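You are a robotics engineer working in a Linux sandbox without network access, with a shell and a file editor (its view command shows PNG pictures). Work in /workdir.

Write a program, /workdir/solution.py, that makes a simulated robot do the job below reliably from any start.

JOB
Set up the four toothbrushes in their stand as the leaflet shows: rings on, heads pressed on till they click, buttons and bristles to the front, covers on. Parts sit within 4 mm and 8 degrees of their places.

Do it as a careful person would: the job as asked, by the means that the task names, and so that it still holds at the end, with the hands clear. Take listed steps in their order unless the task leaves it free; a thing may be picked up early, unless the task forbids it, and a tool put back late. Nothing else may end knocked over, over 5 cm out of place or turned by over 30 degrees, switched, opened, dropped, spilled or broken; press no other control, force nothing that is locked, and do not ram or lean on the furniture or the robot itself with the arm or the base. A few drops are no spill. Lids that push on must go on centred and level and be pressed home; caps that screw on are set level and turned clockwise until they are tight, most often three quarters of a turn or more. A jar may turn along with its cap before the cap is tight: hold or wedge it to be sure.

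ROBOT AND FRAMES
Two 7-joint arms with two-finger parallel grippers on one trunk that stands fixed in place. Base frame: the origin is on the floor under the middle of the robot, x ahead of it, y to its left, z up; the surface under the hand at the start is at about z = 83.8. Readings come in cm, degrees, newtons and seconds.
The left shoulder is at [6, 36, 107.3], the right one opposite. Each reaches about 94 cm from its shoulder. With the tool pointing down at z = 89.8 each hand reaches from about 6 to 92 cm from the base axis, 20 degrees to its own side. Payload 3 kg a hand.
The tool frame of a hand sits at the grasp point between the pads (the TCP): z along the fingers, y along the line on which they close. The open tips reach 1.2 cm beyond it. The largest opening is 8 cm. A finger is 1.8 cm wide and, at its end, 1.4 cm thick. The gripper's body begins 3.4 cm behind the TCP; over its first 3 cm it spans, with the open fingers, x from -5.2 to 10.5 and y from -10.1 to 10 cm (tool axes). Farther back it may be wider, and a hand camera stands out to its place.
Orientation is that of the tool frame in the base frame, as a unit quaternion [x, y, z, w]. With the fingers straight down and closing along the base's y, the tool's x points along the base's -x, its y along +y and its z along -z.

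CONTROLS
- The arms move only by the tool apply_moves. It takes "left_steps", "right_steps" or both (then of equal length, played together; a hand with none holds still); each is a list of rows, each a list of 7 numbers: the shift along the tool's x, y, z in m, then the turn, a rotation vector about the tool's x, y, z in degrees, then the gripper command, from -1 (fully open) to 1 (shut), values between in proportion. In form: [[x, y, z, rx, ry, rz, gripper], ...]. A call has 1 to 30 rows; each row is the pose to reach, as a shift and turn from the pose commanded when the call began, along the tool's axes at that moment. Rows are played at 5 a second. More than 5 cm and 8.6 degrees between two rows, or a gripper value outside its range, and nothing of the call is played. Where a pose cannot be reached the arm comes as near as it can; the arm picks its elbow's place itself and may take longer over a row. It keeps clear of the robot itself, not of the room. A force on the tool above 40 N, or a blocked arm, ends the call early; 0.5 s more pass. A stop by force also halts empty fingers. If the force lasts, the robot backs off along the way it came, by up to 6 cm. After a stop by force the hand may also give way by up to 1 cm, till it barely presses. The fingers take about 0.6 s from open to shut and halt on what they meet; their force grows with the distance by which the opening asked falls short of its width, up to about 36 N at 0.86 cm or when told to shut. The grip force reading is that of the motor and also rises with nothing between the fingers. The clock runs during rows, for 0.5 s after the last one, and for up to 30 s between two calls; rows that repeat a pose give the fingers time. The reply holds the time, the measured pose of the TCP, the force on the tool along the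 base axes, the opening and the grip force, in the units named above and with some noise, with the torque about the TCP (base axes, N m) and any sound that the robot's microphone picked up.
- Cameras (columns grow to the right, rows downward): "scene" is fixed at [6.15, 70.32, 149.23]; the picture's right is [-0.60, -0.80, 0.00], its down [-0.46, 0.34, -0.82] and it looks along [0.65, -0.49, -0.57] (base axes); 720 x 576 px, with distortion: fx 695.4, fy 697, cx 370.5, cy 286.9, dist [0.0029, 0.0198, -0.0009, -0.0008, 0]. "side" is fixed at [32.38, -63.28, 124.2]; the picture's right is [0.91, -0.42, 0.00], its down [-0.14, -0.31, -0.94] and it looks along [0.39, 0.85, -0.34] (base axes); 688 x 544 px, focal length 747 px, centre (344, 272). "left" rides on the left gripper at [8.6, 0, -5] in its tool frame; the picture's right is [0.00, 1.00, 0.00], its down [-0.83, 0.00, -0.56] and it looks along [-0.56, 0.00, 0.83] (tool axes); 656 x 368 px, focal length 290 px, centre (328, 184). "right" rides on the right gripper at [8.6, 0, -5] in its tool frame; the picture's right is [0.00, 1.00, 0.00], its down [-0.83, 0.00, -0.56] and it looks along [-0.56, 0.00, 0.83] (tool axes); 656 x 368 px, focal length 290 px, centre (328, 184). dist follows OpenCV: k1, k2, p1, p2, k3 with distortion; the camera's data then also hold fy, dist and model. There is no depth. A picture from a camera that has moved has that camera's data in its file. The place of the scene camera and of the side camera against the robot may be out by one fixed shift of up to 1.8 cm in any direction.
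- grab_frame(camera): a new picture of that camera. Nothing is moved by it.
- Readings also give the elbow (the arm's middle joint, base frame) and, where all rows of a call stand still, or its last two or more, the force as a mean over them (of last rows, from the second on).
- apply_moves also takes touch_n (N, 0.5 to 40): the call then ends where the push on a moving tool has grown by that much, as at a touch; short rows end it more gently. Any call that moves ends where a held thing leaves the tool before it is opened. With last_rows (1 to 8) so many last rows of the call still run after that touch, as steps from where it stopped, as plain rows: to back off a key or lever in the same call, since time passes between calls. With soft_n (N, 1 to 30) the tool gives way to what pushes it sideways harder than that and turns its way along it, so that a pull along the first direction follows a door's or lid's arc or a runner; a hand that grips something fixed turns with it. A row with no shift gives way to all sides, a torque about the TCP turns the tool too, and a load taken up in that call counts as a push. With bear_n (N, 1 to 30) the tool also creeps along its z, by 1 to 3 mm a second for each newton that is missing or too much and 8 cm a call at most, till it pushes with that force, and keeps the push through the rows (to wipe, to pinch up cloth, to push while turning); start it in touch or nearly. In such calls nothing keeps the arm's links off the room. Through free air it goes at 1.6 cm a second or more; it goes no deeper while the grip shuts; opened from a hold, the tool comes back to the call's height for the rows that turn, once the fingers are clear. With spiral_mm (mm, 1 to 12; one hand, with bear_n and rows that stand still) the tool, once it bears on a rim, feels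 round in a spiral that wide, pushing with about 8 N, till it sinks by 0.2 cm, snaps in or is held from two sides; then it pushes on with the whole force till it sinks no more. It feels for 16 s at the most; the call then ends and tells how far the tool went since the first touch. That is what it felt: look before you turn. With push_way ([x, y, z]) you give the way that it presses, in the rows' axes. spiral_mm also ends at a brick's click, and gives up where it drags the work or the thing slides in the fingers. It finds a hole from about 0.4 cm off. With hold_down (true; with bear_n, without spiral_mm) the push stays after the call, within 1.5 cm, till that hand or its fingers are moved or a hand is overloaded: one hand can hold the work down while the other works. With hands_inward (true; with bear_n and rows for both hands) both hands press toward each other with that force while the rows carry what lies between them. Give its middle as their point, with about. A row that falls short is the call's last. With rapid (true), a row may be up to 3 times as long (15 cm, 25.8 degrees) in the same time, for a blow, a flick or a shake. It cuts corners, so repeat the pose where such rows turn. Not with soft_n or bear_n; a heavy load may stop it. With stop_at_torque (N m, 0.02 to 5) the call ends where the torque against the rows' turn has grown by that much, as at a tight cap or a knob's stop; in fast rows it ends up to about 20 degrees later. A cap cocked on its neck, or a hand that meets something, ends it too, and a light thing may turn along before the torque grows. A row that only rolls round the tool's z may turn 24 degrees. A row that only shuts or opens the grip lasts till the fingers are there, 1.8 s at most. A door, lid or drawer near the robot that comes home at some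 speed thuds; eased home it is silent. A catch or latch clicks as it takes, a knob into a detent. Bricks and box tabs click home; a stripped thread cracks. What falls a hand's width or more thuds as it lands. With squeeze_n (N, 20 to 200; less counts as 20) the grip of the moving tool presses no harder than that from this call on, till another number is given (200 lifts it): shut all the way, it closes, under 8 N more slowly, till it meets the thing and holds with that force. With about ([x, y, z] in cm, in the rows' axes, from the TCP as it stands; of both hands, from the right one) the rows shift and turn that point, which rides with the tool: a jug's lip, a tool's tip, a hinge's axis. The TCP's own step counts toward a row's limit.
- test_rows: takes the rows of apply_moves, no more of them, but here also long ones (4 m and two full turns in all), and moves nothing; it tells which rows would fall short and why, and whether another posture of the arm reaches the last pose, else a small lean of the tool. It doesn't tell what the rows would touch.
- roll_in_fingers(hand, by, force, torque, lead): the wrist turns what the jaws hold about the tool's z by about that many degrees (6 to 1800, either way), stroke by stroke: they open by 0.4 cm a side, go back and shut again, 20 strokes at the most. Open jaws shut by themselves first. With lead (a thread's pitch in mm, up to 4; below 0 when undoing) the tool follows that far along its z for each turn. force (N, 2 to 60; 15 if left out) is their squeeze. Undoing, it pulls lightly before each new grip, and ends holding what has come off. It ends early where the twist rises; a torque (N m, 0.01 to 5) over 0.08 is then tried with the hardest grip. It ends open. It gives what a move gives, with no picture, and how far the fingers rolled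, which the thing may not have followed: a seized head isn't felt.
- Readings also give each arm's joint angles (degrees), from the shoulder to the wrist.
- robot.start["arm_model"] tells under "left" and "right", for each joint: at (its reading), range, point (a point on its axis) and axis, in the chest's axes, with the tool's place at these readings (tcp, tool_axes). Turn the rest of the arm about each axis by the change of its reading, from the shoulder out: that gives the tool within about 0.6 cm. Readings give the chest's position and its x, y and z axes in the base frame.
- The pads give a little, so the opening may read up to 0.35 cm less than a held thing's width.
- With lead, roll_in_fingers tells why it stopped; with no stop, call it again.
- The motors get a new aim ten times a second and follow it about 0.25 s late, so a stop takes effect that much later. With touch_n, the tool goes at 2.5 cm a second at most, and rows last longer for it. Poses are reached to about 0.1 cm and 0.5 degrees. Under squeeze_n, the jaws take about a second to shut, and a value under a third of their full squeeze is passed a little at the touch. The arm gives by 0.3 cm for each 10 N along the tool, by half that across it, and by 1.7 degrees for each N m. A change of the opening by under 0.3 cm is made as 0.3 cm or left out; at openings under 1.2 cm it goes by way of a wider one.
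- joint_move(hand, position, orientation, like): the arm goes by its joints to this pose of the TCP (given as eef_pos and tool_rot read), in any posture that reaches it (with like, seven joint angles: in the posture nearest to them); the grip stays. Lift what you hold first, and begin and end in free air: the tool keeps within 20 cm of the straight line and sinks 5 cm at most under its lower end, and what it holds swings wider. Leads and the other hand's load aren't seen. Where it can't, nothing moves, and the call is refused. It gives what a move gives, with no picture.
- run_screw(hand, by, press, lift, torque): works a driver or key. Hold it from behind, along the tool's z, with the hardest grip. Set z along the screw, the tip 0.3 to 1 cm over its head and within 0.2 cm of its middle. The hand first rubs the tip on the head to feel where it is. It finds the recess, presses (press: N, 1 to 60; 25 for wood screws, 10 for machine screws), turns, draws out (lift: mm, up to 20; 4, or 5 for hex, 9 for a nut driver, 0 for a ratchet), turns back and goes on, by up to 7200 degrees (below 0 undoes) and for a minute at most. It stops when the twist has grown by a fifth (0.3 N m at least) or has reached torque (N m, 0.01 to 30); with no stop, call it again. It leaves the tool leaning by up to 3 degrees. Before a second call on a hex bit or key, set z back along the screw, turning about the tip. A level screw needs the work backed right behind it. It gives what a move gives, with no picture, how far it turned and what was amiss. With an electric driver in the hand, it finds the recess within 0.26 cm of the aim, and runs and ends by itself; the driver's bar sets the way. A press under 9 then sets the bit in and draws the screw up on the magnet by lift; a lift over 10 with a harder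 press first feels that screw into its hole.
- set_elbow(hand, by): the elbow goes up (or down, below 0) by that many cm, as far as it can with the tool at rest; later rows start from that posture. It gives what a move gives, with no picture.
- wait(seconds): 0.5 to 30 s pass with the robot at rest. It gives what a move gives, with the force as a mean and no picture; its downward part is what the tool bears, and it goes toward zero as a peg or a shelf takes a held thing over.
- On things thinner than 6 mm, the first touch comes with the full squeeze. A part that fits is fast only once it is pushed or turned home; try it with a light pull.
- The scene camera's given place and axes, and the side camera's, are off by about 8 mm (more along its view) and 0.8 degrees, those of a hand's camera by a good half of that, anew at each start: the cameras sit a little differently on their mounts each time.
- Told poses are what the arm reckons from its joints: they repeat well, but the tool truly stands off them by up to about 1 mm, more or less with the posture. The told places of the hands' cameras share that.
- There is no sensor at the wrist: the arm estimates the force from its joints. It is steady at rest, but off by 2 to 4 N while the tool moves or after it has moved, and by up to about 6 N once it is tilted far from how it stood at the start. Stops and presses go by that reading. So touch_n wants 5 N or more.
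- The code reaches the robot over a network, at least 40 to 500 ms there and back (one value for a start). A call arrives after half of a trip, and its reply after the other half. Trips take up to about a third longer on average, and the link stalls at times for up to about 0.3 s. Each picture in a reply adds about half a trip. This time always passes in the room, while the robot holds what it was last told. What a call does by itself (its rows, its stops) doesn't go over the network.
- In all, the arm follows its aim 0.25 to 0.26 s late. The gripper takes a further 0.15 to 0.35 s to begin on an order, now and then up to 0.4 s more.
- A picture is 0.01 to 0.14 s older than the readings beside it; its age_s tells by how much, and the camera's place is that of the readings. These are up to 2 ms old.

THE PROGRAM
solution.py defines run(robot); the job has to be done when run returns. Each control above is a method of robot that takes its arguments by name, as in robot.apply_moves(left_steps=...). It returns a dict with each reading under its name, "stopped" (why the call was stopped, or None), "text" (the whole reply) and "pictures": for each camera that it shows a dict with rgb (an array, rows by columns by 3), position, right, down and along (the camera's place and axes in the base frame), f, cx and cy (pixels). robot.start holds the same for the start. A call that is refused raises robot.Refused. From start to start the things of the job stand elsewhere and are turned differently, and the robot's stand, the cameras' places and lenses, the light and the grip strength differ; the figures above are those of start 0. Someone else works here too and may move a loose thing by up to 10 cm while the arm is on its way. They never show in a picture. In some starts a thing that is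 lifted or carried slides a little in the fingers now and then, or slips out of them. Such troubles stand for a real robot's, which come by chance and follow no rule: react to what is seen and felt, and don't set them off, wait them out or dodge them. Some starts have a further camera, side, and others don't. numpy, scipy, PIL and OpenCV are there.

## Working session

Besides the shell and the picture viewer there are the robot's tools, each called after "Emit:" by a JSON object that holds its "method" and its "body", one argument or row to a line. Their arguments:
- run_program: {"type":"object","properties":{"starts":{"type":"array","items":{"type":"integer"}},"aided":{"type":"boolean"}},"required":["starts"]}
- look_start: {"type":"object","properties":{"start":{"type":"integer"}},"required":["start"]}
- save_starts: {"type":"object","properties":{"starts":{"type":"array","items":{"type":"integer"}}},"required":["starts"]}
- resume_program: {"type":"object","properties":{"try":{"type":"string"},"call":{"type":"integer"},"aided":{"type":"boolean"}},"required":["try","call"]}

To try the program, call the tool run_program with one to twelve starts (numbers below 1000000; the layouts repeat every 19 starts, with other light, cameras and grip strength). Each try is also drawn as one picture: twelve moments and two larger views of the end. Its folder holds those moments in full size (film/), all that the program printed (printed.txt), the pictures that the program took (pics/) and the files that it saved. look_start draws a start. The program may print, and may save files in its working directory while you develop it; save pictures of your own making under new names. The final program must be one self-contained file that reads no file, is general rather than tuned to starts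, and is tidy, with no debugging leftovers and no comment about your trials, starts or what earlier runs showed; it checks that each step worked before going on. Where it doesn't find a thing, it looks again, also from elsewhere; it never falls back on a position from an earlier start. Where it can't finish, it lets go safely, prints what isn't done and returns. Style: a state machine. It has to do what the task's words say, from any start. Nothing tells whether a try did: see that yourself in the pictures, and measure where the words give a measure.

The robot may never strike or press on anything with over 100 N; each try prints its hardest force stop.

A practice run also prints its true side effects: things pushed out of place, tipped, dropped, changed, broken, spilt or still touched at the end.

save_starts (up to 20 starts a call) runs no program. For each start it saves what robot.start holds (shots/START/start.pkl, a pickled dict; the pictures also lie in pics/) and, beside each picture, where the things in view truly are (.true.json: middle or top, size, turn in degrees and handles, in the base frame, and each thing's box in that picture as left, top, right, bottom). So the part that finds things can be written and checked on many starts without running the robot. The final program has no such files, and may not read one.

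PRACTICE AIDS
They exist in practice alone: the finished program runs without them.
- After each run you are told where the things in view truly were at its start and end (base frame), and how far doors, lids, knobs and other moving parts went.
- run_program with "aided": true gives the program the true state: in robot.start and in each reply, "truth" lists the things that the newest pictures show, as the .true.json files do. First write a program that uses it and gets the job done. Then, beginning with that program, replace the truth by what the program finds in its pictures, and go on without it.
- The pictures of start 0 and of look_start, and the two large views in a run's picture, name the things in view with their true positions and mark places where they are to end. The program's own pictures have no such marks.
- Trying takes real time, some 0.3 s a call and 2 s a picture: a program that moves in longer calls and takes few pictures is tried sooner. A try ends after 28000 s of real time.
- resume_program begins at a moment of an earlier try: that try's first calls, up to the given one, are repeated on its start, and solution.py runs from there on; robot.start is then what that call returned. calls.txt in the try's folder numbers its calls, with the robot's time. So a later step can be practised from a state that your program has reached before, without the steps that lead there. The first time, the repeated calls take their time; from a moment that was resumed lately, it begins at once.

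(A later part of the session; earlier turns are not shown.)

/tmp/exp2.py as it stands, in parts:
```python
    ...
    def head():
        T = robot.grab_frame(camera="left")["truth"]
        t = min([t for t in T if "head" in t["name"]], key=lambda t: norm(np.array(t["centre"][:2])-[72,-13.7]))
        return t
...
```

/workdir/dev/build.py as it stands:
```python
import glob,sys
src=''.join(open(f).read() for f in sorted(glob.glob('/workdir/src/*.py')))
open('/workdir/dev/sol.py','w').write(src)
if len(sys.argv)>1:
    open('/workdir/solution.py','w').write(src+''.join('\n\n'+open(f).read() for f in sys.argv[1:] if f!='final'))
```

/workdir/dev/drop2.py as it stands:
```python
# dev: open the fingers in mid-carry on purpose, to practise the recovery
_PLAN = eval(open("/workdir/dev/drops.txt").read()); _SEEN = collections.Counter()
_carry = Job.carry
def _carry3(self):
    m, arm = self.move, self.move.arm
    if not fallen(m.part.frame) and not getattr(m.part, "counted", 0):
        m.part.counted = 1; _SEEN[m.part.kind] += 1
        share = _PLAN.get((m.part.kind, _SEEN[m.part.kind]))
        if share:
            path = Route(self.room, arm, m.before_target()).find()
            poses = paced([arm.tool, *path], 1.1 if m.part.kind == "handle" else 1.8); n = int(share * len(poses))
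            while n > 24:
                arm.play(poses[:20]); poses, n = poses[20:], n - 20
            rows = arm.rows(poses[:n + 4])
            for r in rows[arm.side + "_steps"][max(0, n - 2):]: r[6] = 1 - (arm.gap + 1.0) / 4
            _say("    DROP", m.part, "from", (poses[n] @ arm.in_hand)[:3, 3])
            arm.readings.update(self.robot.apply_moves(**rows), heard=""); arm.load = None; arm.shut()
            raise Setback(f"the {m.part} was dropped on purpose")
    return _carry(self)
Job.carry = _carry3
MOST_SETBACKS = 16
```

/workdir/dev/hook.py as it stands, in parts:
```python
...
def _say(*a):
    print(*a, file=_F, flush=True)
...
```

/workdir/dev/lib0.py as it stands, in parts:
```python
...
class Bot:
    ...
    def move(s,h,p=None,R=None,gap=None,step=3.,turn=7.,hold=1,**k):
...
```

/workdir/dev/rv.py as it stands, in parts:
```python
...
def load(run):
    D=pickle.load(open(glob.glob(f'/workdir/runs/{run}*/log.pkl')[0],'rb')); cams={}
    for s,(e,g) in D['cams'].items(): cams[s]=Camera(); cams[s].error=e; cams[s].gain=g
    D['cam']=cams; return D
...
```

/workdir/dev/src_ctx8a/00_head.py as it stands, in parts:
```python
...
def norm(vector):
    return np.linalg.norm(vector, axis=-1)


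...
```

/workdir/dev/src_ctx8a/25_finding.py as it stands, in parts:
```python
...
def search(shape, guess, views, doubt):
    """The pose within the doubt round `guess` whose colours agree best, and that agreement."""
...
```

```bash
cd /workdir; export OMP_NUM_THREADS=1; for s in runs/028_*; do echo "## $s"; grep -h "!!\|twist\|UNTW\|REACH\|^end" $s/dev.txt | cut -c1-150; done; cat > dev/stat.py <<'E'
"""statistics over hook logs: stat.py run-globs"""
import sys,re,glob,collections,numpy as np,pickle
S=collections.defaultdict(list)
for g in sys.argv[1:]:
  for f in sorted(glob.glob(f'/workdir/runs/{g}/dev.txt')):
    name=f.split('/')[-2]; cur=None; n=0
    for l in open(f):
        if l.startswith('== call'): cur=next(k for k in ('handle','ring','head','cover') if k in l); n=0; head=l
        m=re.search(r'sight_(held|fitted) #(\d+) (?:\w+ )?(handle|ring|head|cover|stand) s ([\d.]+)/\d+(?: own ([\d.]+))?',l)
        if m: S[m[1],m[3]].append((float(m[4]),name,m[2]))
        if "'touch_n'" in l:
            n+=1
            if n>2+(cur=='head'): print('extra touch',name,head[:60].strip(),l[10:150].strip())
for k,v in S.items():
    v.sort(); print(k,len(v),'median',v[len(v)//2][0],'worst',v[:4])
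E
python3 dev/stat.py '027*' '028*' | cut -c1-250; cat > /tmp/mv.py <<'E'
import pickle,glob,numpy as np,sys
for f in sorted(glob.glob('/workdir/runs/02[0-8]_*/log.pkl')):
    try: L=pickle.load(open(f,'rb'))['log']
    except Exception: continue
    st=int(f.split('start')[1].split('/')[0])
    import json
    T0={}
    for j in glob.glob(f'/workdir/shots/{st}/pics/*.true.json')+glob.glob(f'/workdir/shots/{st}/*.true.json'):
        d=json.load(open(j)); d=d if isinstance(d,list) else d.get('things',[])
        for t in d: T0[(t['name'],tuple(np.round(t['centre'],0)))]=np.array(t['centre'])
    seen=set()
    for i,l in enumerate(L[:16]):
        for t in l['truth']:
            c=np.array(t['centre'])
            if c[2]<92.05 and not l['loads'] and T0 and min([np.linalg.norm(c-v) for (n,_),v in T0.items() if n==t['name']]+[99])>1 and (t['name'],) not in seen and l['state'] in('survey','approach'):
                seen.add((t['name'],)); print(f.split('/')[-2],i,l['state'],l['time'],t['name'],c)
E
python3 /tmp/mv.py
```

```text
## runs/028_start27
end t=700 cpu=89 pics=61 setbacks=0
## runs/028_start28
    UNTWIST right [ 65.99   4.93 111.64] [-20.5, 39.2, 67.9, 90.3, -28.0, 52.7, -21.2]
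end t=764 cpu=88 pics=61 setbacks=0
## runs/028_start29
end t=668 cpu=90 pics=61 setbacks=0
## runs/028_start30
end t=780 cpu=102 pics=63 setbacks=0
## runs/028_start31
end t=890 cpu=109 pics=65 setbacks=0
## runs/028_start32
end t=789 cpu=101 pics=61 setbacks=0
## runs/028_start37
  !! grasp Setback('the black handle slid in the fingers')
end t=930 cpu=148 pics=79 setbacks=1
extra touch 027_start23 == call 180 t=522 cpu=73 head at [ 79.67 -11.24  84.6 ] -> 2 t=561.8 {'touch_n': 6} n=9 at [ 72.77   4.03 103.57] left [0.03 0.11 1.4 ] F [-1.  -0.2  0.6] gap 0.66 heard '' row 6 (right hand): TOUCH
extra touch 027_start23 == call 180 t=522 cpu=73 head at [ 79.67 -11.24  84.6 ] -> 2 t=567.1 {'touch_n': 30} n=22 at [ 72.86   3.88 102.33] left [ 0.12 -0.04  1.96] F [-2.9  0.2 26.6] gap 0.66 heard 'snap'
('held', 'handle') 61 median 0.77 worst [(0.55, '027_start23', '22'), (0.57, '027_start26', '22'), (0.58, '027_start21', '22'), (0.58, '027_start25', '13')]
('fitted', 'stand') 79 median 0.84 worst [(0.63, '028_start30', '62'), (0.69, '027_start19', '60'), (0.69, '027_start23', '22'), (0.71, '027_start24', '22')]
('fitted', 'handle') 256 median 0.88 worst [(0.58, '027_start24', '43'), (0.59, '028_start37', '58'), (0.65, '027_start26', '20'), (0.67, '027_start19', '60')]
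('held', 'ring') 60 median 0.91 worst [(0.5, '027_start19', '28'), (0.5, '028_start31', '31'), (0.51, '027_start24', '34'), (0.59, '028_start30', '31')]
('fitted', 'ring') 129 median 0.94 worst [(0.75, '028_start28', '60'), (0.78, '027_start24', '35'), (0.83, '027_start24', '62'), (0.83, '028_start28', '60')]
('held', 'head') 71 median 0.87 worst [(0.51, '028_start31', '39'), (0.66, '027_start22', '43'), (0.69, '028_start30', '37'), (0.7, '027_start24', '48')]
('fitted', 'head') 128 median 0.87 worst [(0.64, '027_start25', '60'), (0.73, '028_start28', '58'), (0.74, '027_start26', '41'), (0.75, '028_start28', '49')]
('held', 'cover') 64 median 0.93 worst [(0.66, '027_start22', '58'), (0.72, '028_start28', '58'), (0.73, '027_start21', '87'), (0.75, '027_start25', '51')]
('fitted', 'cover') 180 median 0.92 worst [(0.76, '028_start28', '59'), (0.77, '028_start28', '53'), (0.78, '028_start30', '62'), (0.78, '028_start30', '62')]
022_start0 13 approach 120.5 blue brush cover [71.1  0.5 85.8]
022_start3 13 approach 107.4 blue brush cover [63.6 -0.8 84.9]
022_start8 13 approach 117.5 blue brush cover [69.6  3.3 84.9]
024_start17 0 approach 409.6 white brush head [73.8  1.  87.4]
```

```bash
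cd /workdir; grep -l "no longer where" runs/*/dev.txt; grep -B3 -A6 "no longer where" runs/020_start18/dev.txt | cut -c1-420; grep -h "sight_loose" runs/02[1378]_*/dev.txt | awk '{for(i=1;i<=NF;i++) if($i=="d"){s=""; for(j=i+1;j<=i+4;j++) s=s" "$j; gsub(/[\[\]]/," ",s); split(s,a," "); if (a[1]^2+a[2]^2>0.1) print}}' | cut -c1-150; grep "#5[0-9]\|#1[2-9]\|#2[0-3]" runs/028_start28/dev.txt | grep "handle" | cut -c1-170 | head -16
```

```text
runs/014_start9/dev.txt
runs/015_start9/dev.txt
runs/020_start18/dev.txt
runs/026_start0/dev.txt
    sight_held #13 purple handle s 0.81/226 d [-0.12  0.08  0.  ] [ 0.72 -0.02  0.03] err [ 0.02 -0.25  0.01] 1 lean 0.4/0
    sight_fitted #13 stand s 0.00/0 own 0.00 b 0.00 d [0. 0. 0.] 0 err [-0.02 -0.19  0.  ] -0 lean 0.0/0
    sight_fitted #13 stand s 0.00/0 own 0.00 b 0.00 d [0. 0. 0.] 0 err [-0.02 -0.19  0.  ] -0 lean 0.0/0
  !! align Setback('the stand is no longer where it was')
  recover
  regain
    sight_held #14 purple handle s 0.82/226 d [0. 0. 0.] [-0.02 -0.07  0.02] err [ 0.01 -0.25  0.01] 1 lean 0.3/0
    sight_held #15 purple handle s 0.86/226 d [ 0.02 -0.01  0.01] [-0.19 -0.19  0.01] err [ 0.02 -0.22  0.04] 1 lean 0.1/0
    sight_fitted #15 stand s 0.00/0 own 0.00 b 0.00 d [0. 0. 0.] 0 err [-0.02 -0.19  0.  ] -0 lean 0.0/0
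    sight_fitted #15 stand s 0.69/16 own 0.00 b 0.00 d [-0.04 -0.02  0.01] -1 err [-0.07 -0.21  0.01] -1 lean 0.0/0
--
    sight_fitted #61 head s 0.87/166 own 0.96 b 0.00 d [ 0.16  0.04 -0.1 ] 0 err [ 0.15 -0.13 -0.1 ] 1 lean 0.2/1
== call 244 t=615 cpu=84 head at [70.55 -7.22 83.8 ] -> 1  left side -22 pitch 30 cost 3.3
    sight_loose #62 head None
  !! approach Setback('the head is no longer where it was')
  recover
  survey
    take_stock #74 missing [] st[83.3  5.8 83.8]188 he[73.8  7.1 83.8]208 he[70.5 -7.2 83.8]256 co[ 75.2 -24.4  84.6]90 co[ 75.3 -17.8  84.6]88 co[ 75.4 -11.2  84.6]89 co[ 74.  -29.4  84.6]353
  inspect
    sight_fitted #75 stand s 0.80/192 own 0.78 b 0.00 d [-0.07 -0.05 -0.05] -0 err [-0.09 -0.23 -0.05] -0 lean 0.0/0
    sight_fitted #75 purple handle s 0.99/75 own 0.98 b 1.00 d [0.16 0.07 0.02] 1 err [-0.13 -0.18  0.07] 1 lean 0.1/0
--
    sight_fitted #108 cover s 0.91/100 own 0.91 b 0.00 d [ 0.02 -0.01 -0.11] -1 err [ 0.09 -0.07 -0.16] 1 lean 0.2/0
== call 430 t=1090 cpu=190 cover at [75.34 -2.42 83.8 ] -> 1  left side 0 pitch 25 cost 2.1
    sight_loose #109 cover None
  !! approach Setback('the cover is no longer where it was')
  recover
  survey
    take_stock #121 missing [] st[83.3  5.8 83.8]188 co[69.9  1.  83.7]328 co[73.8  4.  83.8]28
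  inspect
    sight_fitted #122 stand s 0.79/203 own 0.78 b 0.00 d [-0.08 -0.01 -0.06] -0 err [-0.11 -0.19 -0.06] -0 lean 0.0/0
    sight_fitted #122 purple handle s 0.99/75 own 0.98 b 1.00 d [0.16 0.07 0.01] 1 err [-0.14 -0.14  0.06] 1 lean 0.0/0
    sight_loose #74 head d [-0.46 -0.33  0.  ] -4 
    sight_loose #62 cover d [-0.17 -0.33 -0.02] -0 err [ 0.03 -0.13  0.03] -0 lean 0.3/0
    sight_loose #95 cover d [-0.04  0.33  0.  ] 1 err [0.02 0.23 0.  ] 0 lean 0.2/0
    sight_loose #51 cover d [-0.11  0.37 -0.  ] 0 err [-0.06  0.07  0.03] 0 lean 0.1/0
    sight_loose #54 cover d [ 0.08  0.32 -0.01] 1 err [ 0.09  0.02 -0.02] -1 lean 0.0/0
    sight_loose #57 cover d [-0.05  0.32 -0.01] 1 err [0.03 0.04 0.05] -0 lean 0.2/0
    sight_loose #12 purple handle d [-0.03  0.09 -0.01] -0 err [-0.06 -0.04  0.07] -0 lean 0.2/0
    sight_held #13 purple handle s 0.70/253 d [ 0.04  0.01 -0.17] [ 0.31 -0.05 -0.01] err [-0.08  0.02  0.03] 5 lean 0.1/0
    sight_fitted #14 purple handle s 0.84/237 own 0.98 b 0.30 d [-0.08  0.05  0.03] -0 err [-0.08 -0.01  0.08] 4 lean 0.5/0
    sight_loose #15 pink handle d [-0.04  0.16  0.  ] -0 err [-0.1  -0.03  0.08] -4 lean 0.3/0
    sight_held #16 pink handle s 0.69/203 d [ 0.04  0.04 -0.01] [ 0.47 -0.26 -0.  ] err [ 0.04 -0.02 -0.02] -4 lean 0.6/1
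    sight_fitted #17 pink handle s 0.86/194 own 0.94 b 0.38 d [ 0.03 -0.04 -0.03] -0 err [-0.01 -0.01  0.02] -4 lean 0.2/0
    sight_loose #18 black handle d [ 0.05 -0.02 -0.01] -0 err [-0.   -0.11  0.05] 0 lean 0.3/0
    sight_held #19 black handle s 0.64/197 d [-0.26 -0.01 -0.07] [0.07 1.32 0.4 ] err [ 0.06 -0.03 -0.03] 1 lean 1.2/1
    sight_fitted #20 black handle s 0.69/176 own 0.43 b 0.84 d [-0.09 -0.03 -0.01] 0 err [-0.03 -0.1   0.04] 1 lean 0.1/0
    sight_loose #21 teal handle d [-0.02  0.   -0.  ] 0 err [-0.06 -0.08  0.06] 1 lean 0.1/0
    sight_held #22 teal handle s 0.92/195 d [-0.08 -0.01 -0.06] [ 0.07  0.46 -0.78] err [ 0.04 -0.05 -0.05] 1 lean 0.7/1
    sight_fitted #23 teal handle s 0.85/178 own 0.84 b 0.58 d [0.02 0.07 0.01] 1 err [-0.01 -0.01  0.06] 2 lean 0.2/0
```

```bash
cd /workdir; grep "== call\|put_down\|!!" runs/020_start18/dev.txt | tail -14 | cut -c1-170; python3 - <<'E'
import pickle,numpy as np
L=pickle.load(open('runs/020_start18/log.pkl','rb'))['log']
for i in range(98,124):
    l=L[i]; print(i,l['state'],l['side'],round(l['time']),l['tool'][:3,3].round(0),[tuple(t['centre'][:2]) for t in l['truth'] if 'cover' in t['name'] and t['centre'][2]<95])
E
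```

```text
  !! approach Setback('the head is no longer where it was')
== call 280 t=722 cpu=131 head at [70.49 -7.23 83.77] -> 1  left side -35 pitch 25 cost 4.8
  !! fit_head Setback("the head didn't go onto its shaft")
== call 341 t=875 cpu=180 head at [73.75  7.14 83.78] -> 0  left side -22 pitch 25 cost 3.1
== call 367 t=933 cpu=183 cover at [ 75.29 -17.81  84.6 ] -> 1 [73.77  4.   83.8 ] right side 0 pitch 10 cost 11.3
  put_down
== call 382 t=970 cpu=185 cover at [ 74.   -29.42  84.6 ] -> 2 [75.34 -2.42 83.8 ] right side 0 pitch 10 cost 12.9
  put_down
== call 396 t=1004 cpu=186 cover at [ 75.41 -11.22  84.6 ] -> 2  left side 0 pitch 30 cost 4.1
== call 413 t=1048 cpu=188 cover at [ 75.23 -24.41  84.59] -> 3  right side 0 pitch 30 cost 3.8
== call 430 t=1090 cpu=190 cover at [75.34 -2.42 83.8 ] -> 1  left side 0 pitch 25 cost 2.1
  !! approach Setback('the cover is no longer where it was')
== call 467 t=1198 cpu=236 cover at [73.79  4.04 83.79] -> 1  left side 0 pitch 20 cost 3.0
== call 484 t=1240 cpu=238 cover at [69.86  0.95 83.75] -> 0  left side 0 pitch 20 cost 2.0
98 verify left 933 [ 82.  13. 108.] [(75.5, -11.0), (75.4, -17.6), (75.4, -24.2), (73.5, -29.2)]
99 approach right 948 [ 75. -18.  91.] [(75.5, -11.0), (75.4, -17.6), (75.4, -24.2), (73.5, -29.2)]
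100 align right 964 [74.  4. 88.] [(75.5, -11.0), (73.9, 4.1), (75.4, -24.2), (73.5, -29.2)]
101 approach right 980 [ 74. -29.  91.] [(75.5, -11.0), (73.8, 4.2), (75.4, -24.2), (73.5, -29.2)]
102 align right 998 [75. -3. 88.] [(75.5, -11.0), (73.8, 4.2), (75.4, -24.2), (75.4, -2.4)]
103 approach left 1023 [ 75. -11.  92.] [(75.5, -11.0), (73.8, 4.2), (75.4, -24.2), (75.3, -2.3)]
104 align left 1041 [ 83.   3. 108.] [(73.8, 4.2), (75.4, -24.2), (75.3, -2.3)]
105 verify left 1048 [ 83.   4. 109.] [(73.8, 4.2), (75.4, -24.2), (75.3, -2.3)]
106 approach right 1062 [ 75. -24.  92.] [(73.8, 4.2), (75.4, -24.2), (75.3, -2.3)]
107 align right 1084 [ 84.  -2. 108.] [(73.8, 4.2), (75.3, -2.3)]
108 verify right 1090 [ 84.  -2. 109.] [(73.8, 4.2), (75.3, -2.3)]
109 approach left 1108 [75. -2. 91.] [(73.8, 4.2), (69.9, 1.1)]
110 survey left 1120 [ 63.  62. 109.] [(73.8, 4.2), (69.9, 1.1)]
111 survey left 1124 [ 64.  52. 109.] [(73.8, 4.2), (69.9, 1.1)]
112 survey left 1128 [ 66.  42. 109.] [(73.8, 4.2), (69.9, 1.1)]
113 survey left 1132 [ 67.  30. 109.] [(73.8, 4.2), (69.9, 1.1)]
114 survey left 1135 [ 66.  18. 109.] [(73.8, 4.2), (69.9, 1.1)]
115 survey left 1139 [ 66.   8. 109.] [(73.8, 4.2), (69.9, 1.1)]
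116 survey right 1149 [ 63. -40. 109.] [(73.8, 4.2), (69.9, 1.1)]
117 survey right 1152 [ 64. -30. 109.] [(73.8, 4.2), (69.9, 1.1)]
118 survey right 1155 [ 66. -20. 109.] [(73.8, 4.2), (69.9, 1.1)]
119 survey right 1159 [ 66. -14. 109.] [(73.8, 4.2), (69.9, 1.1)]
120 survey right 1163 [ 66.  -4. 109.] [(73.8, 4.2), (69.9, 1.1)]
121 survey right 1166 [ 66.   2. 109.] [(73.8, 4.2), (69.9, 1.1)]
122 inspect right 1198 [ 71.   4. 110.] [(73.8, 4.2), (69.9, 1.1)]
123 approach left 1216 [74.  4. 91.] [(73.8, 4.2), (69.9, 1.1)]
```

```bash
cd /workdir; python3 - <<'E'
s=open('dev/drop2.py').read()
s=s.replace('''_PLAN = eval(open("/workdir/dev/drops.txt").read()); _SEEN = collections.Counter()''','''_PLAN = {}; _SEEN = collections.Counter()''')
s=s.replace('''    m, arm = self.move, self.move.arm
''','''    m, arm = self.move, self.move.arm
    if not _PLAN:
        rng = np.random.default_rng(int(abs(self.robot.start["left_eef_pos"][0]) * 1000 + self.robot.start["pictures"]["scene"]["rgb"].sum() % 9973) if "pictures" in self.robot.start else 0)
        for kind, count in eval(open("/workdir/dev/drops3.txt").read()).items():
            for n in rng.choice(4, count, replace=False): _PLAN[kind, int(n) + 1] = round(float(rng.uniform(0.08, 0.95)), 2)
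        _say("PLAN", _PLAN)
''')
open('dev/drop3.py','w').write(s)
E
echo '{"handle":1,"ring":1,"head":1,"cover":1}' > dev/drops3.txt; python3 dev/build.py dev/hook.py dev/drop3.py
```

```text
(no output)
```

Emit:
{"method": "run_program", "body": {
  "starts": [38,41,43,46,48],
  "aided": true
}}

```text
start 38: the program ran to its end; ended at 938 s after 370 calls; force stops 0; side effects: none; picture: runs/029_start38/film.png
truly, at the start (base frame, cm): toothbrush stand middle [68.2, 21.4, 85.6], turned -124.0 degrees; teal toothbrush handle middle [74.4, 46.4, 92.0], turned -89.0 degrees; yellow marker ring middle [65.2, 52.8, 85.0], turned -89.0 degrees; blue brush cover middle [66.3, 1.3, 85.8], turned -91.0 degrees; black toothbrush handle middle [74.1, 59.6, 92.0], turned -89.0 degrees; red marker ring middle [65.5, 39.6, 85.0], turned -89.0 degrees; blue brush cover middle [66.2, -5.3, 85.8], turned -91.0 degrees; pink toothbrush handle middle [74.5, 39.8, 92.0], turned -89.0 degrees; green marker ring middle [65.1, 59.4, 85.0], turned -89.0 degrees; blue brush cover middle [65.0, -13.8, 85.8], turned 74.0 degrees; purple toothbrush handle middle [74.2, 53.0, 92.0], turned -89.0 degrees; orange marker ring middle [65.4, 46.2, 85.0], turned -89.0 degrees; blue brush cover middle [66.1, -18.5, 85.8], turned -91.0 degrees; white brush head middle [75.2, 1.2, 88.2], turned -91.0 degrees; white brush head middle [75.2, -5.5, 88.2], turned -51.0 degrees; white brush head middle [75.1, -12.0, 88.2], turned -121.0 degrees
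truly, at the end (base frame, cm): toothbrush stand middle [68.2, 21.4, 85.6], turned -124.0 degrees; teal toothbrush handle middle [72.4, 27.8, 92.1], turned -123.0 degrees; yellow marker ring middle [72.4, 27.7, 97.1], turned -152.0 degrees; blue brush cover middle [69.4, 23.7, 103.8], turned -124.0 degrees; black toothbrush handle middle [69.7, 23.5, 92.1], turned -123.0 degrees; red marker ring middle [69.7, 23.5, 97.1], turned -154.0 degrees; blue brush cover middle [72.1, 27.9, 103.8], turned -123.0 degrees; pink toothbrush handle middle [66.9, 19.4, 92.1], turned -124.0 degrees; green marker ring middle [67.0, 19.3, 97.1], turned -145.0 degrees; blue brush cover middle [66.6, 19.6, 103.8], turned 146.0 degrees; purple toothbrush handle middle [70.3, 45.8, 85.9], turned 120.0 degrees; orange marker ring middle [66.1, 48.8, 85.0], turned -88.0 degrees; blue brush cover middle [66.1, -18.5, 85.8], turned -90.0 degrees; white brush head middle [72.3, 27.8, 101.1], turned -123.0 degrees; white brush head middle [69.6, 23.6, 101.1], turned -123.0 degrees; white brush head middle [75.1, -11.9, 88.2], turned -120.0 degrees
Setback: the purple handle was dropped on purpose.
Setback: no handle that is still needed was found within reach.
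Setback: no handle that is still needed was found within reach.
Not done: the handle of brush 4 from the left isn't fitted.
Not done: the ring of brush 4 from the left isn't fitted.
Not done: the head of brush 4 from the left isn't fitted.
Not done: the cover of brush 4 from the left isn't fitted.

start 41: the program ran to its end; ended at 2196 s after 830 calls; force stops 0; side effects: none; picture: runs/029_start41/film.png
truly, at the start (base frame, cm): toothbrush stand middle [72.8, 11.9, 85.6], turned -101.0 degrees; teal toothbrush handle middle [72.0, 38.1, 92.0], turned -97.0 degrees; yellow marker ring middle [63.8, 45.8, 85.0], turned -97.0 degrees; blue brush cover middle [66.0, -7.7, 85.8], turned -96.0 degrees; black toothbrush handle middle [73.6, 51.2, 92.0], turned -97.0 degrees; red marker ring middle [62.2, 32.7, 85.0], turned -97.0 degrees; blue brush cover middle [65.2, -14.2, 85.8], turned -96.0 degrees; pink toothbrush handle middle [71.1, 31.6, 92.0], turned -97.0 degrees; green marker ring middle [64.6, 52.3, 85.0], turned -97.0 degrees; blue brush cover middle [64.5, -20.8, 85.8], turned -96.0 degrees; purple toothbrush handle middle [72.8, 44.7, 92.0], turned -97.0 degrees; orange marker ring middle [61.5, 37.7, 85.0], turned 27.0 degrees; blue brush cover middle [61.9, -26.7, 85.8], turned -92.0 degrees; white brush head middle [74.8, -8.7, 88.2], turned -96.0 degrees; white brush head middle [74.1, -15.3, 88.2], turned -56.0 degrees; white brush head middle [73.4, -21.7, 88.2], turned -126.0 degrees
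truly, at the end (base frame, cm): toothbrush stand middle [72.8, 11.9, 85.6], turned -101.0 degrees; teal toothbrush handle middle [72.1, -1.9, 91.2], turned -75.0 degrees; yellow marker ring middle [63.8, 45.8, 85.0], turned -97.0 degrees; blue brush cover middle [73.9, 19.4, 103.8], turned -100.0 degrees; black toothbrush handle middle [74.3, 19.3, 92.1], turned -101.0 degrees; red marker ring middle [74.3, 19.3, 97.1], turned -112.0 degrees; blue brush cover middle [8.3, 24.6, 1.1], turned -47.0 degrees; pink toothbrush handle middle [73.3, 14.4, 92.1], turned -100.0 degrees; green marker ring middle [73.3, 14.4, 97.1], turned -129.0 degrees; blue brush cover middle [73.1, 14.5, 103.8], turned -100.0 degrees; purple toothbrush handle middle [72.2, 9.4, 92.1], turned -100.0 degrees; orange marker ring middle [72.2, 9.4, 97.1], turned 45.0 degrees; blue brush cover middle [71.9, 9.5, 103.8], turned -100.0 degrees; white brush head middle [72.2, 9.4, 101.1], turned -100.0 degrees; white brush head middle [74.2, 19.3, 101.1], turned -100.0 degrees; white brush head middle [73.2, 14.4, 101.1], turned -100.0 degrees
Setback: the pink handle was dropped on purpose.
Setback: not in place: teal handle, purple handle.
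Setback: it found no way there; nothing moved.
Setback: there is no clear way for the left hand.
Setback: there is no clear way for the left hand.
Setback: there is no clear way for the left hand.
Setback: the fingers met something on their way down to the teal handle.
Setback: the fingers met something on their way down to the teal handle.
Setback: there is no clear way for the left hand.
Setback: the fingers met something on their way down to the purple handle.
Setback: the orange ring was dropped on purpose.
Setback: the head was dropped on purpose.
Setback: the cover was dropped on purpose.
Not found so far: head, cover
Setback: the right arm didn't get through: it fell short.
Not found so far: head, cover
Not done: the handle of brush 4 from the left isn't fitted.
Not done: the ring of brush 4 from the left isn't fitted.
Not done: the head of brush 4 from the left isn't fitted.
Not done: the cover of brush 4 from the left isn't fitted.

start 43: the program ran to its end; ended at 1810 s after 650 calls; force stops 0; side effects: none; picture: runs/029_start43/film.png
truly, at the start (base frame, cm): toothbrush stand middle [75.7, 27.6, 85.6], turned -71.0 degrees; teal toothbrush handle middle [77.0, 51.6, 92.0], turned -98.0 degrees; yellow marker ring middle [69.0, 59.3, 85.0], turned -98.0 degrees; blue brush cover middle [70.6, 10.6, 85.8], turned -96.0 degrees; black toothbrush handle middle [78.8, 64.7, 92.0], turned -98.0 degrees; red marker ring middle [67.2, 46.2, 85.0], turned -98.0 degrees; blue brush cover middle [69.9, 4.0, 85.8], turned -96.0 degrees; pink toothbrush handle middle [76.2, 45.0, 92.0], turned -98.0 degrees; green marker ring middle [69.9, 65.9, 85.0], turned -98.0 degrees; blue brush cover middle [69.2, -2.5, 85.8], turned -96.0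 degrees; purple toothbrush handle middle [77.9, 58.1, 92.0], turned -98.0 degrees; orange marker ring middle [68.1, 52.8, 85.0], turned -98.0 degrees; blue brush cover middle [68.5, -9.1, 85.8], turned -96.0 degrees; white brush head middle [79.5, 9.6, 88.2], turned -96.0 degrees; white brush head middle [78.8, 3.0, 88.2], turned -56.0 degrees; white brush head middle [78.1, -3.5, 88.2], turned -126.0 degrees
truly, at the end (base frame, cm): toothbrush stand middle [75.7, 27.6, 85.6], turned -71.0 degrees; teal toothbrush handle middle [73.3, 34.6, 92.1], turned -71.0 degrees; yellow marker ring middle [71.5, 36.5, 87.8], turned -106.0 degrees; blue brush cover middle [74.7, 29.8, 103.8], turned -71.0 degrees; black toothbrush handle middle [74.9, 29.9, 92.1], turned -72.0 degrees; red marker ring middle [74.9, 29.9, 97.1], turned -122.0 degrees; blue brush cover middle [76.2, 24.9, 103.8], turned -71.0 degrees; pink toothbrush handle middle [76.5, 25.1, 92.1], turned -72.0 degrees; green marker ring middle [76.6, 25.2, 97.1], turned -130.0 degrees; blue brush cover middle [63.3, 4.8, 84.9], turned -35.0 degrees; purple toothbrush handle middle [78.1, 20.4, 92.1], turned -71.0 degrees; orange marker ring middle [78.2, 20.4, 97.1], turned -119.0 degrees; blue brush cover middle [77.8, 20.4, 103.8], turned -71.0 degrees; white brush head middle [74.9, 29.9, 101.1], turned -71.0 degrees; white brush head middle [73.3, 15.7, 85.1], turned -98.0 degrees; white brush head middle [76.4, 25.1, 101.1], turned -71.0 degrees
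Setback: the pink handle was dropped on purpose.
Setback: the yellow ring was dropped on purpose.
Not found so far: yellow ring
Setback: no ring that is still needed was found within reach.
Not found so far: yellow ring
Setback: no ring that is still needed was found within reach.
Not found so far: yellow ring
Setback: the head was dropped on purpose.
Not found so far: yellow ring, head
Setback: the cover was dropped on purpose.
Not found so far: yellow ring, head
Not done: the ring of brush 1 from the left isn't fitted.
Not done: the head of brush 1 from the left isn't fitted.
Not done: the cover of brush 1 from the left isn't fitted.

start 46: the program ran to its end; ended at 1615 s after 537 calls; force stops 0; side effects: none; picture: runs/029_start46/film.png
truly, at the start (base frame, cm): toothbrush stand middle [73.4, 16.2, 85.6], turned -69.0 degrees; teal toothbrush handle middle [77.0, 39.7, 92.0], turned -95.0 degrees; yellow marker ring middle [68.7, 47.1, 85.0], turned -95.0 degrees; blue brush cover middle [68.3, -3.1, 85.8], turned -86.0 degrees; black toothbrush handle middle [78.3, 52.8, 92.0], turned -95.0 degrees; red marker ring middle [67.4, 33.9, 85.0], turned -95.0 degrees; blue brush cover middle [68.7, -9.7, 85.8], turned -86.0 degrees; pink toothbrush handle middle [76.4, 33.1, 92.0], turned -95.0 degrees; green marker ring middle [69.3, 53.7, 85.0], turned -95.0 degrees; blue brush cover middle [69.2, -16.3, 85.8], turned -86.0 degrees; purple toothbrush handle middle [77.6, 46.2, 92.0], turned -95.0 degrees; orange marker ring middle [68.0, 40.5, 85.0], turned -95.0 degrees; blue brush cover middle [69.7, -22.9, 85.8], turned -86.0 degrees; white brush head middle [77.2, -2.5, 88.2], turned -86.0 degrees; white brush head middle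 [77.7, -9.2, 88.2], turned -46.0 degrees; white brush head middle [78.1, -15.6, 88.2], turned -116.0 degrees
truly, at the end (base frame, cm): toothbrush stand middle [73.4, 16.2, 85.6], turned -69.0 degrees; teal toothbrush handle middle [70.8, 23.2, 92.1], turned -70.0 degrees; yellow marker ring middle [66.5, 28.3, 84.2], turned -112.0 degrees; blue brush cover middle [72.3, 18.5, 103.8], turned -69.0 degrees; black toothbrush handle middle [72.6, 18.6, 92.1], turned -70.0 degrees; red marker ring middle [72.5, 18.7, 97.1], turned -93.0 degrees; blue brush cover middle [68.8, -9.7, 85.8], turned -86.0 degrees; pink toothbrush handle middle [76.4, 33.1, 92.0], turned -95.0 degrees; green marker ring middle [69.3, 53.7, 85.0], turned -95.0 degrees; blue brush cover middle [69.2, -16.3, 85.8], turned -86.0 degrees; purple toothbrush handle middle [71.5, 35.4, 85.9], turned -9.0 degrees; orange marker ring middle [68.0, 40.5, 85.0], turned -95.0 degrees; blue brush cover middle [69.7, -22.8, 85.8], turned -86.0 degrees; white brush head middle [72.5, 18.6, 101.1], turned -69.0 degrees; white brush head middle [77.7, -9.1, 88.2], turned -46.0 degrees; white brush head middle [78.1, -15.6, 88.2], turned -116.0 degrees
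Setback: the purple handle was dropped on purpose.
Setback: the fingers met something on their way down to the pink handle.
Setback: the fingers met something on their way down to the pink handle.
Setback: the pink handle is no longer where it was.
Setback: there is no clear way for the left hand.
Setback: the pink handle is no longer where it was.
Setback: the fingers met something on their way down to the pink handle.
Setback: no handle that is still needed was found within reach.
Setback: no handle that is still needed was found within reach.
Setback: the yellow ring was dropped on purpose.
Setback: no ring that is still needed was found within reach.
Setback: no ring that is still needed was found within reach.
Not done: the handle of brush 3 from the left isn't fitted.
Not done: the handle of brush 4 from the left isn't fitted.
Not done: the ring of brush 1 from the left isn't fitted.
Not done: the ring of brush 3 from the left isn't fitted.
Not done: the ring of brush 4 from the left isn't fitted.
Not done: the head of brush 1 from the left isn't fitted.
Not done: the head of brush 3 from the left isn't fitted.
Not done: the head of brush 4 from the left isn't fitted.
Not done: the cover of brush 1 from the left isn't fitted.
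Not done: the cover of brush 3 from the left isn't fitted.
Not done: the cover of brush 4 from the left isn't fitted.

start 48: the program ran to its end; ended at 1640 s after 631 calls; force stops 0; side effects: none; picture: runs/029_start48/film.png
truly, at the start (base frame, cm): toothbrush stand middle [78.1, 11.6, 85.6], turned -98.0 degrees; teal toothbrush handle middle [76.1, 35.4, 92.0], turned -90.0 degrees; yellow marker ring middle [67.1, 42.0, 85.0], turned -90.0 degrees; blue brush cover middle [68.3, -4.8, 85.8], turned -92.0 degrees; black toothbrush handle middle [76.1, 48.6, 92.0], turned -90.0 degrees; red marker ring middle [67.9, 27.0, 85.0], turned 150.0 degrees; blue brush cover middle [68.1, -11.4, 85.8], turned -92.0 degrees; pink toothbrush handle middle [76.1, 28.8, 92.0], turned -90.0 degrees; green marker ring middle [66.7, 50.5, 85.0], turned 48.0 degrees; blue brush cover middle [67.8, -18.0, 85.8], turned -92.0 degrees; purple toothbrush handle middle [76.1, 42.0, 92.0], turned -90.0 degrees; orange marker ring middle [67.1, 35.4, 85.0], turned -90.0 degrees; blue brush cover middle [67.6, -24.6, 85.8], turned -92.0 degrees; white brush head middle [77.2, -5.1, 88.2], turned -92.0 degrees; white brush head middle [77.0, -11.8, 88.2], turned -52.0 degrees; white brush head middle [76.7, -18.3, 88.2], turned -122.0 degrees
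truly, at the end (base frame, cm): toothbrush stand middle [78.1, 11.6, 85.6], turned -98.0 degrees; teal toothbrush handle middle [79.2, 19.0, 92.1], turned -98.0 degrees; yellow marker ring middle [79.2, 19.1, 97.1], turned 48.0 degrees; blue brush cover middle [78.8, 19.1, 103.8], turned -98.0 degrees; black toothbrush handle middle [78.5, 14.1, 92.1], turned -98.0 degrees; red marker ring middle [78.5, 14.1, 97.1], turned 179.0 degrees; blue brush cover middle [77.5, 9.2, 103.8], turned -98.0 degrees; pink toothbrush handle middle [77.8, 9.2, 92.1], turned -97.0 degrees; green marker ring middle [77.8, 9.2, 97.1], turned -52.0 degrees; blue brush cover middle [76.8, 4.2, 103.8], turned -98.0 degrees; purple toothbrush handle middle [77.1, 4.1, 92.1], turned -98.0 degrees; orange marker ring middle [77.2, 4.2, 97.1], turned -126.0 degrees; blue brush cover middle [67.6, -24.6, 85.8], turned -92.0 degrees; white brush head middle [79.1, 19.1, 101.1], turned -97.0 degrees; white brush head middle [76.0, 25.0, 87.8], turned -97.0 degrees; white brush head middle [77.7, 9.2, 101.1], turned -99.0 degrees
Setback: the black handle was dropped on purpose.
Setback: the yellow ring was dropped on purpose.
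Setback: the head was dropped on purpose.
Not found so far: head
Setback: no head that is still needed was found within reach.
Not found so far: head
Setback: no head that is still needed was found within reach.
Not found so far: head
Setback: the cover was dropped on purpose.
Not done: the head of brush 2 from the left isn't fitted.
Not done: the cover of brush 2 from the left isn't fitted.
```

```bash
cd /workdir; cat > dev/lg.sh <<'E'
#!/bin/bash
# lg.sh RUN [from to]: short log
grep -v "TOUCH\|touch_n': 6} n=1\|^  recover\|^  survey\|^  inspect" /workdir/runs/$1*/dev.txt | sed 's/ \+/ /g; s/cpu=[0-9]* //; s/take_stock \(#[0-9]*\) missing \(\[[^]]*\]\) st.*he\[[^F]*TRUE/stock \1 \2 .. TRUE/' | cut -c1-${W:-210} | sed -n "${2:-1},${3:-999}p"
E
chmod +x dev/lg.sh; W=260 dev/lg.sh 029_start41 1 44
```

```text
 stock #11 [] .. TRUE 
== call 29 t=59 teal handle at [71.89 38. 84.61] -> 3 left side 0 pitch 10 cost 1.5
 sight_loose #12 teal handle d [ 0.01 -0.02 -0.01] -1 err [-0.12 -0.12 0.05] 0 lean 0.2/0
PLAN {('handle', 3): 0.43, ('ring', 1): 0.42, ('head', 3): 0.95, ('cover', 2): 0.78}
 sight_held #13 teal handle s 0.82/263 d [ 0.05 -0.07 0.04] [ 0.14 0.34 -0.04] err [-0.03 -0.18 -0.08] -1 lean 0.3/0
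 sight_fitted #13 stand s 0.69/489 own 0.55 b 0.00 d [-0.03 -0.08 -0.02] -0 err [-1.09 -5.1 -0.02] 0 lean 0.0/0
 sight_fitted #14 teal handle s 0.59/180 own 0.57 b 1.00 d [-0.27 0.1 -0.19] 1 err [-0.53 0.01 0.76] 1 lean 0.6/0
== call 46 t=129 purple handle at [72.68 44.55 84.59] -> 2 left side 30 pitch 0 cost 2.3
 sight_loose #15 purple handle d [ 0.02 -0.05 -0. ] -2 err [-0.1 -0.19 0.04] -1 lean 0.1/0
 sight_held #16 purple handle s 0.72/238 d [ 0.02 -0.04 -0.01] [0.14 0.25 1.22] err [-0.09 -0.16 0. ] 0 lean 0.4/0
 sight_fitted #16 stand s 0.63/348 own 0.51 b 0.00 d [-0. -0.04 0.02] 0 err [-1.09 -5.15 0.02] 0 lean 0.0/0
 sight_fitted #17 purple handle s 0.80/162 own 0.92 b 0.83 d [ 0.09 0.06 -0.01] -1 err [-0.08 -0.16 0.04] -0 lean 0.1/0
== call 62 t=170 pink handle at [71.08 31.42 84.62] -> 1 left side 0 pitch 0 cost 1.3
 sight_loose #18 pink handle d [ 0.02 -0.05 -0. ] -0 err [-0.02 -0.2 0.06] -1 lean 0.3/0
 DROP pink handle from [68.45 21.4 84.25]
 take_stock #30 missing [] ha[73.5 51.1 84.6]172 ha[70. 23.8 85.2]48F TRUE handle[65.1 18.4 85.1]/90
 sight_fitted #31 stand s 0.84/268 own 0.77 b 0.00 d [ 0.03 0.09 -0.04] -0 err [-0.1 -0.04 -0.04] 0 lean 0.0/0
 sight_fitted #31 teal handle s 0.19/125 own 0.00 b 0.00 d [ 0.35 -0. 0.05] -0 err [0.72 5.03 1. ] 1 lean 0.2/0
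 sight_fitted #31 purple handle s 0.11/122 own 0.07 b 0.00 d [0.22 0.05 0.03] -0 err [1.1 4.97 0.08] -1 lean 0.2/0
 sight_fitted #32 stand s 0.83/252 own 0.77 b 0.00 d [ 0.04 0.01 -0.04] 0 err [-0.06 -0.03 -0.04] 0 lean 0.0/0
 sight_fitted #32 teal handle s 0.23/131 own 0.00 b 0.00 d [ 0.28 -0.05 0.04] -0 err [0.76 5.01 0.99] 1 lean 0.2/0
 sight_fitted #32 purple handle s 0.17/122 own 0.03 b 0.00 d [-0.51 -0.15 -0.08] -0 err [ 0.4 4.77 -0.03] -0 lean 0.3/0
 sight_fitted #33 stand s 0.69/245 own 0.57 b 0.00 d [-0.03 0.01 -0.03] -0 err [-0.09 -0.02 -0.03] 0 lean 0.0/0
 sight_fitted #33 teal handle s 0.15/136 own 0.00 b 0.00 d [ 0.04 -0.26 0. ] 0 err [0.43 4.79 0.95] 1 lean 0.2/0
 sight_fitted #33 purple handle s 0.11/117 own 0.00 b 0.00 d [-0.26 0.05 -0.04] -0 err [0.62 5.04 0.01] -0 lean 0.2/0
 !! inspect Setback('not in place: teal handle, purple handle')
 take_stock #45 missing [] ha[73.5 51.1 84.6]173 ha[71.2 4.4 83.9]258 ha[70.3 -0.4 83.9]170 ha[70. 23.8 85.2]48F TRUE handle[65.1 18.4 85.1]/90
== call 133 t=328 pink handle at [70.04 23.85 85.16] -> 1 [66. 25. 83.8] right side -180 pitch 12 FALLEN obl 0.0 to lean 0 cost 3.0
 sight_loose #46 pink handle d [-0. -0.02 0.09] -0 err [-0.09 -0.06 0.1 ] -90 lean 90.4/90
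 sight_held #47 pink handle s 0.76/191 d [0.14 0.06 0.08] [-0.09 0.35 -0. ] err [ 0.02 -0.05 0.18] -40 lean 0.7/1
 put_down
 UNTWIST right [ 65.52 24.74 106.57] [67.1, 44.3, -29.9, 75.2, -106.4, 19.5, -46.9]
 !! survey Refused('it found no way there; nothing moved')
 UNTWIST right [ 65.51 24.76 106.54] [67.2, 44.3, -29.9, 75.2, -106.4, 19.5, -46.9]
 -> [ 55.98 -13.66 114.86] [23.6, 4.6, -1.3, 99.5, 4.7, 86.9, 21.4]
 take_stock #59 missing [] ha[73.5 51.1 84.6]172 ha[66. 24.9 83.8]66 ha[71.9 4.6 83.9]98 ha[70.3 -0.4 83.9]169 TRUE 
== call 183 t=456 teal handle at [70.33 -0.43 83.85] -> 3 left side 30 pitch 0 cost 3.4
 sight_loose #60 teal handle d [-0.07 -0.15 -0.01] 0 err [-0.22 -0.1 0.09] 0 lean 0.2/0
 !! carry Setback('there is no clear way for the left hand')
 regain
 sight_held #61 teal handle s 0.73/239 d [ 0.02 -0.06 -0.08] [-0.06 0.21 0.53] err [-0.06 -0.1 0. ] 1 lean 0.3/0
 !! carry Setback('there is no clear way for the left hand')
 regain
 sight_held #62 teal handle s 0.75/238 d [ 0.02 0.03 -0.03] [-0.05 0.14 -0.02] err [-0.01 -0.06 -0.08] 1 lean 0.5/0
```

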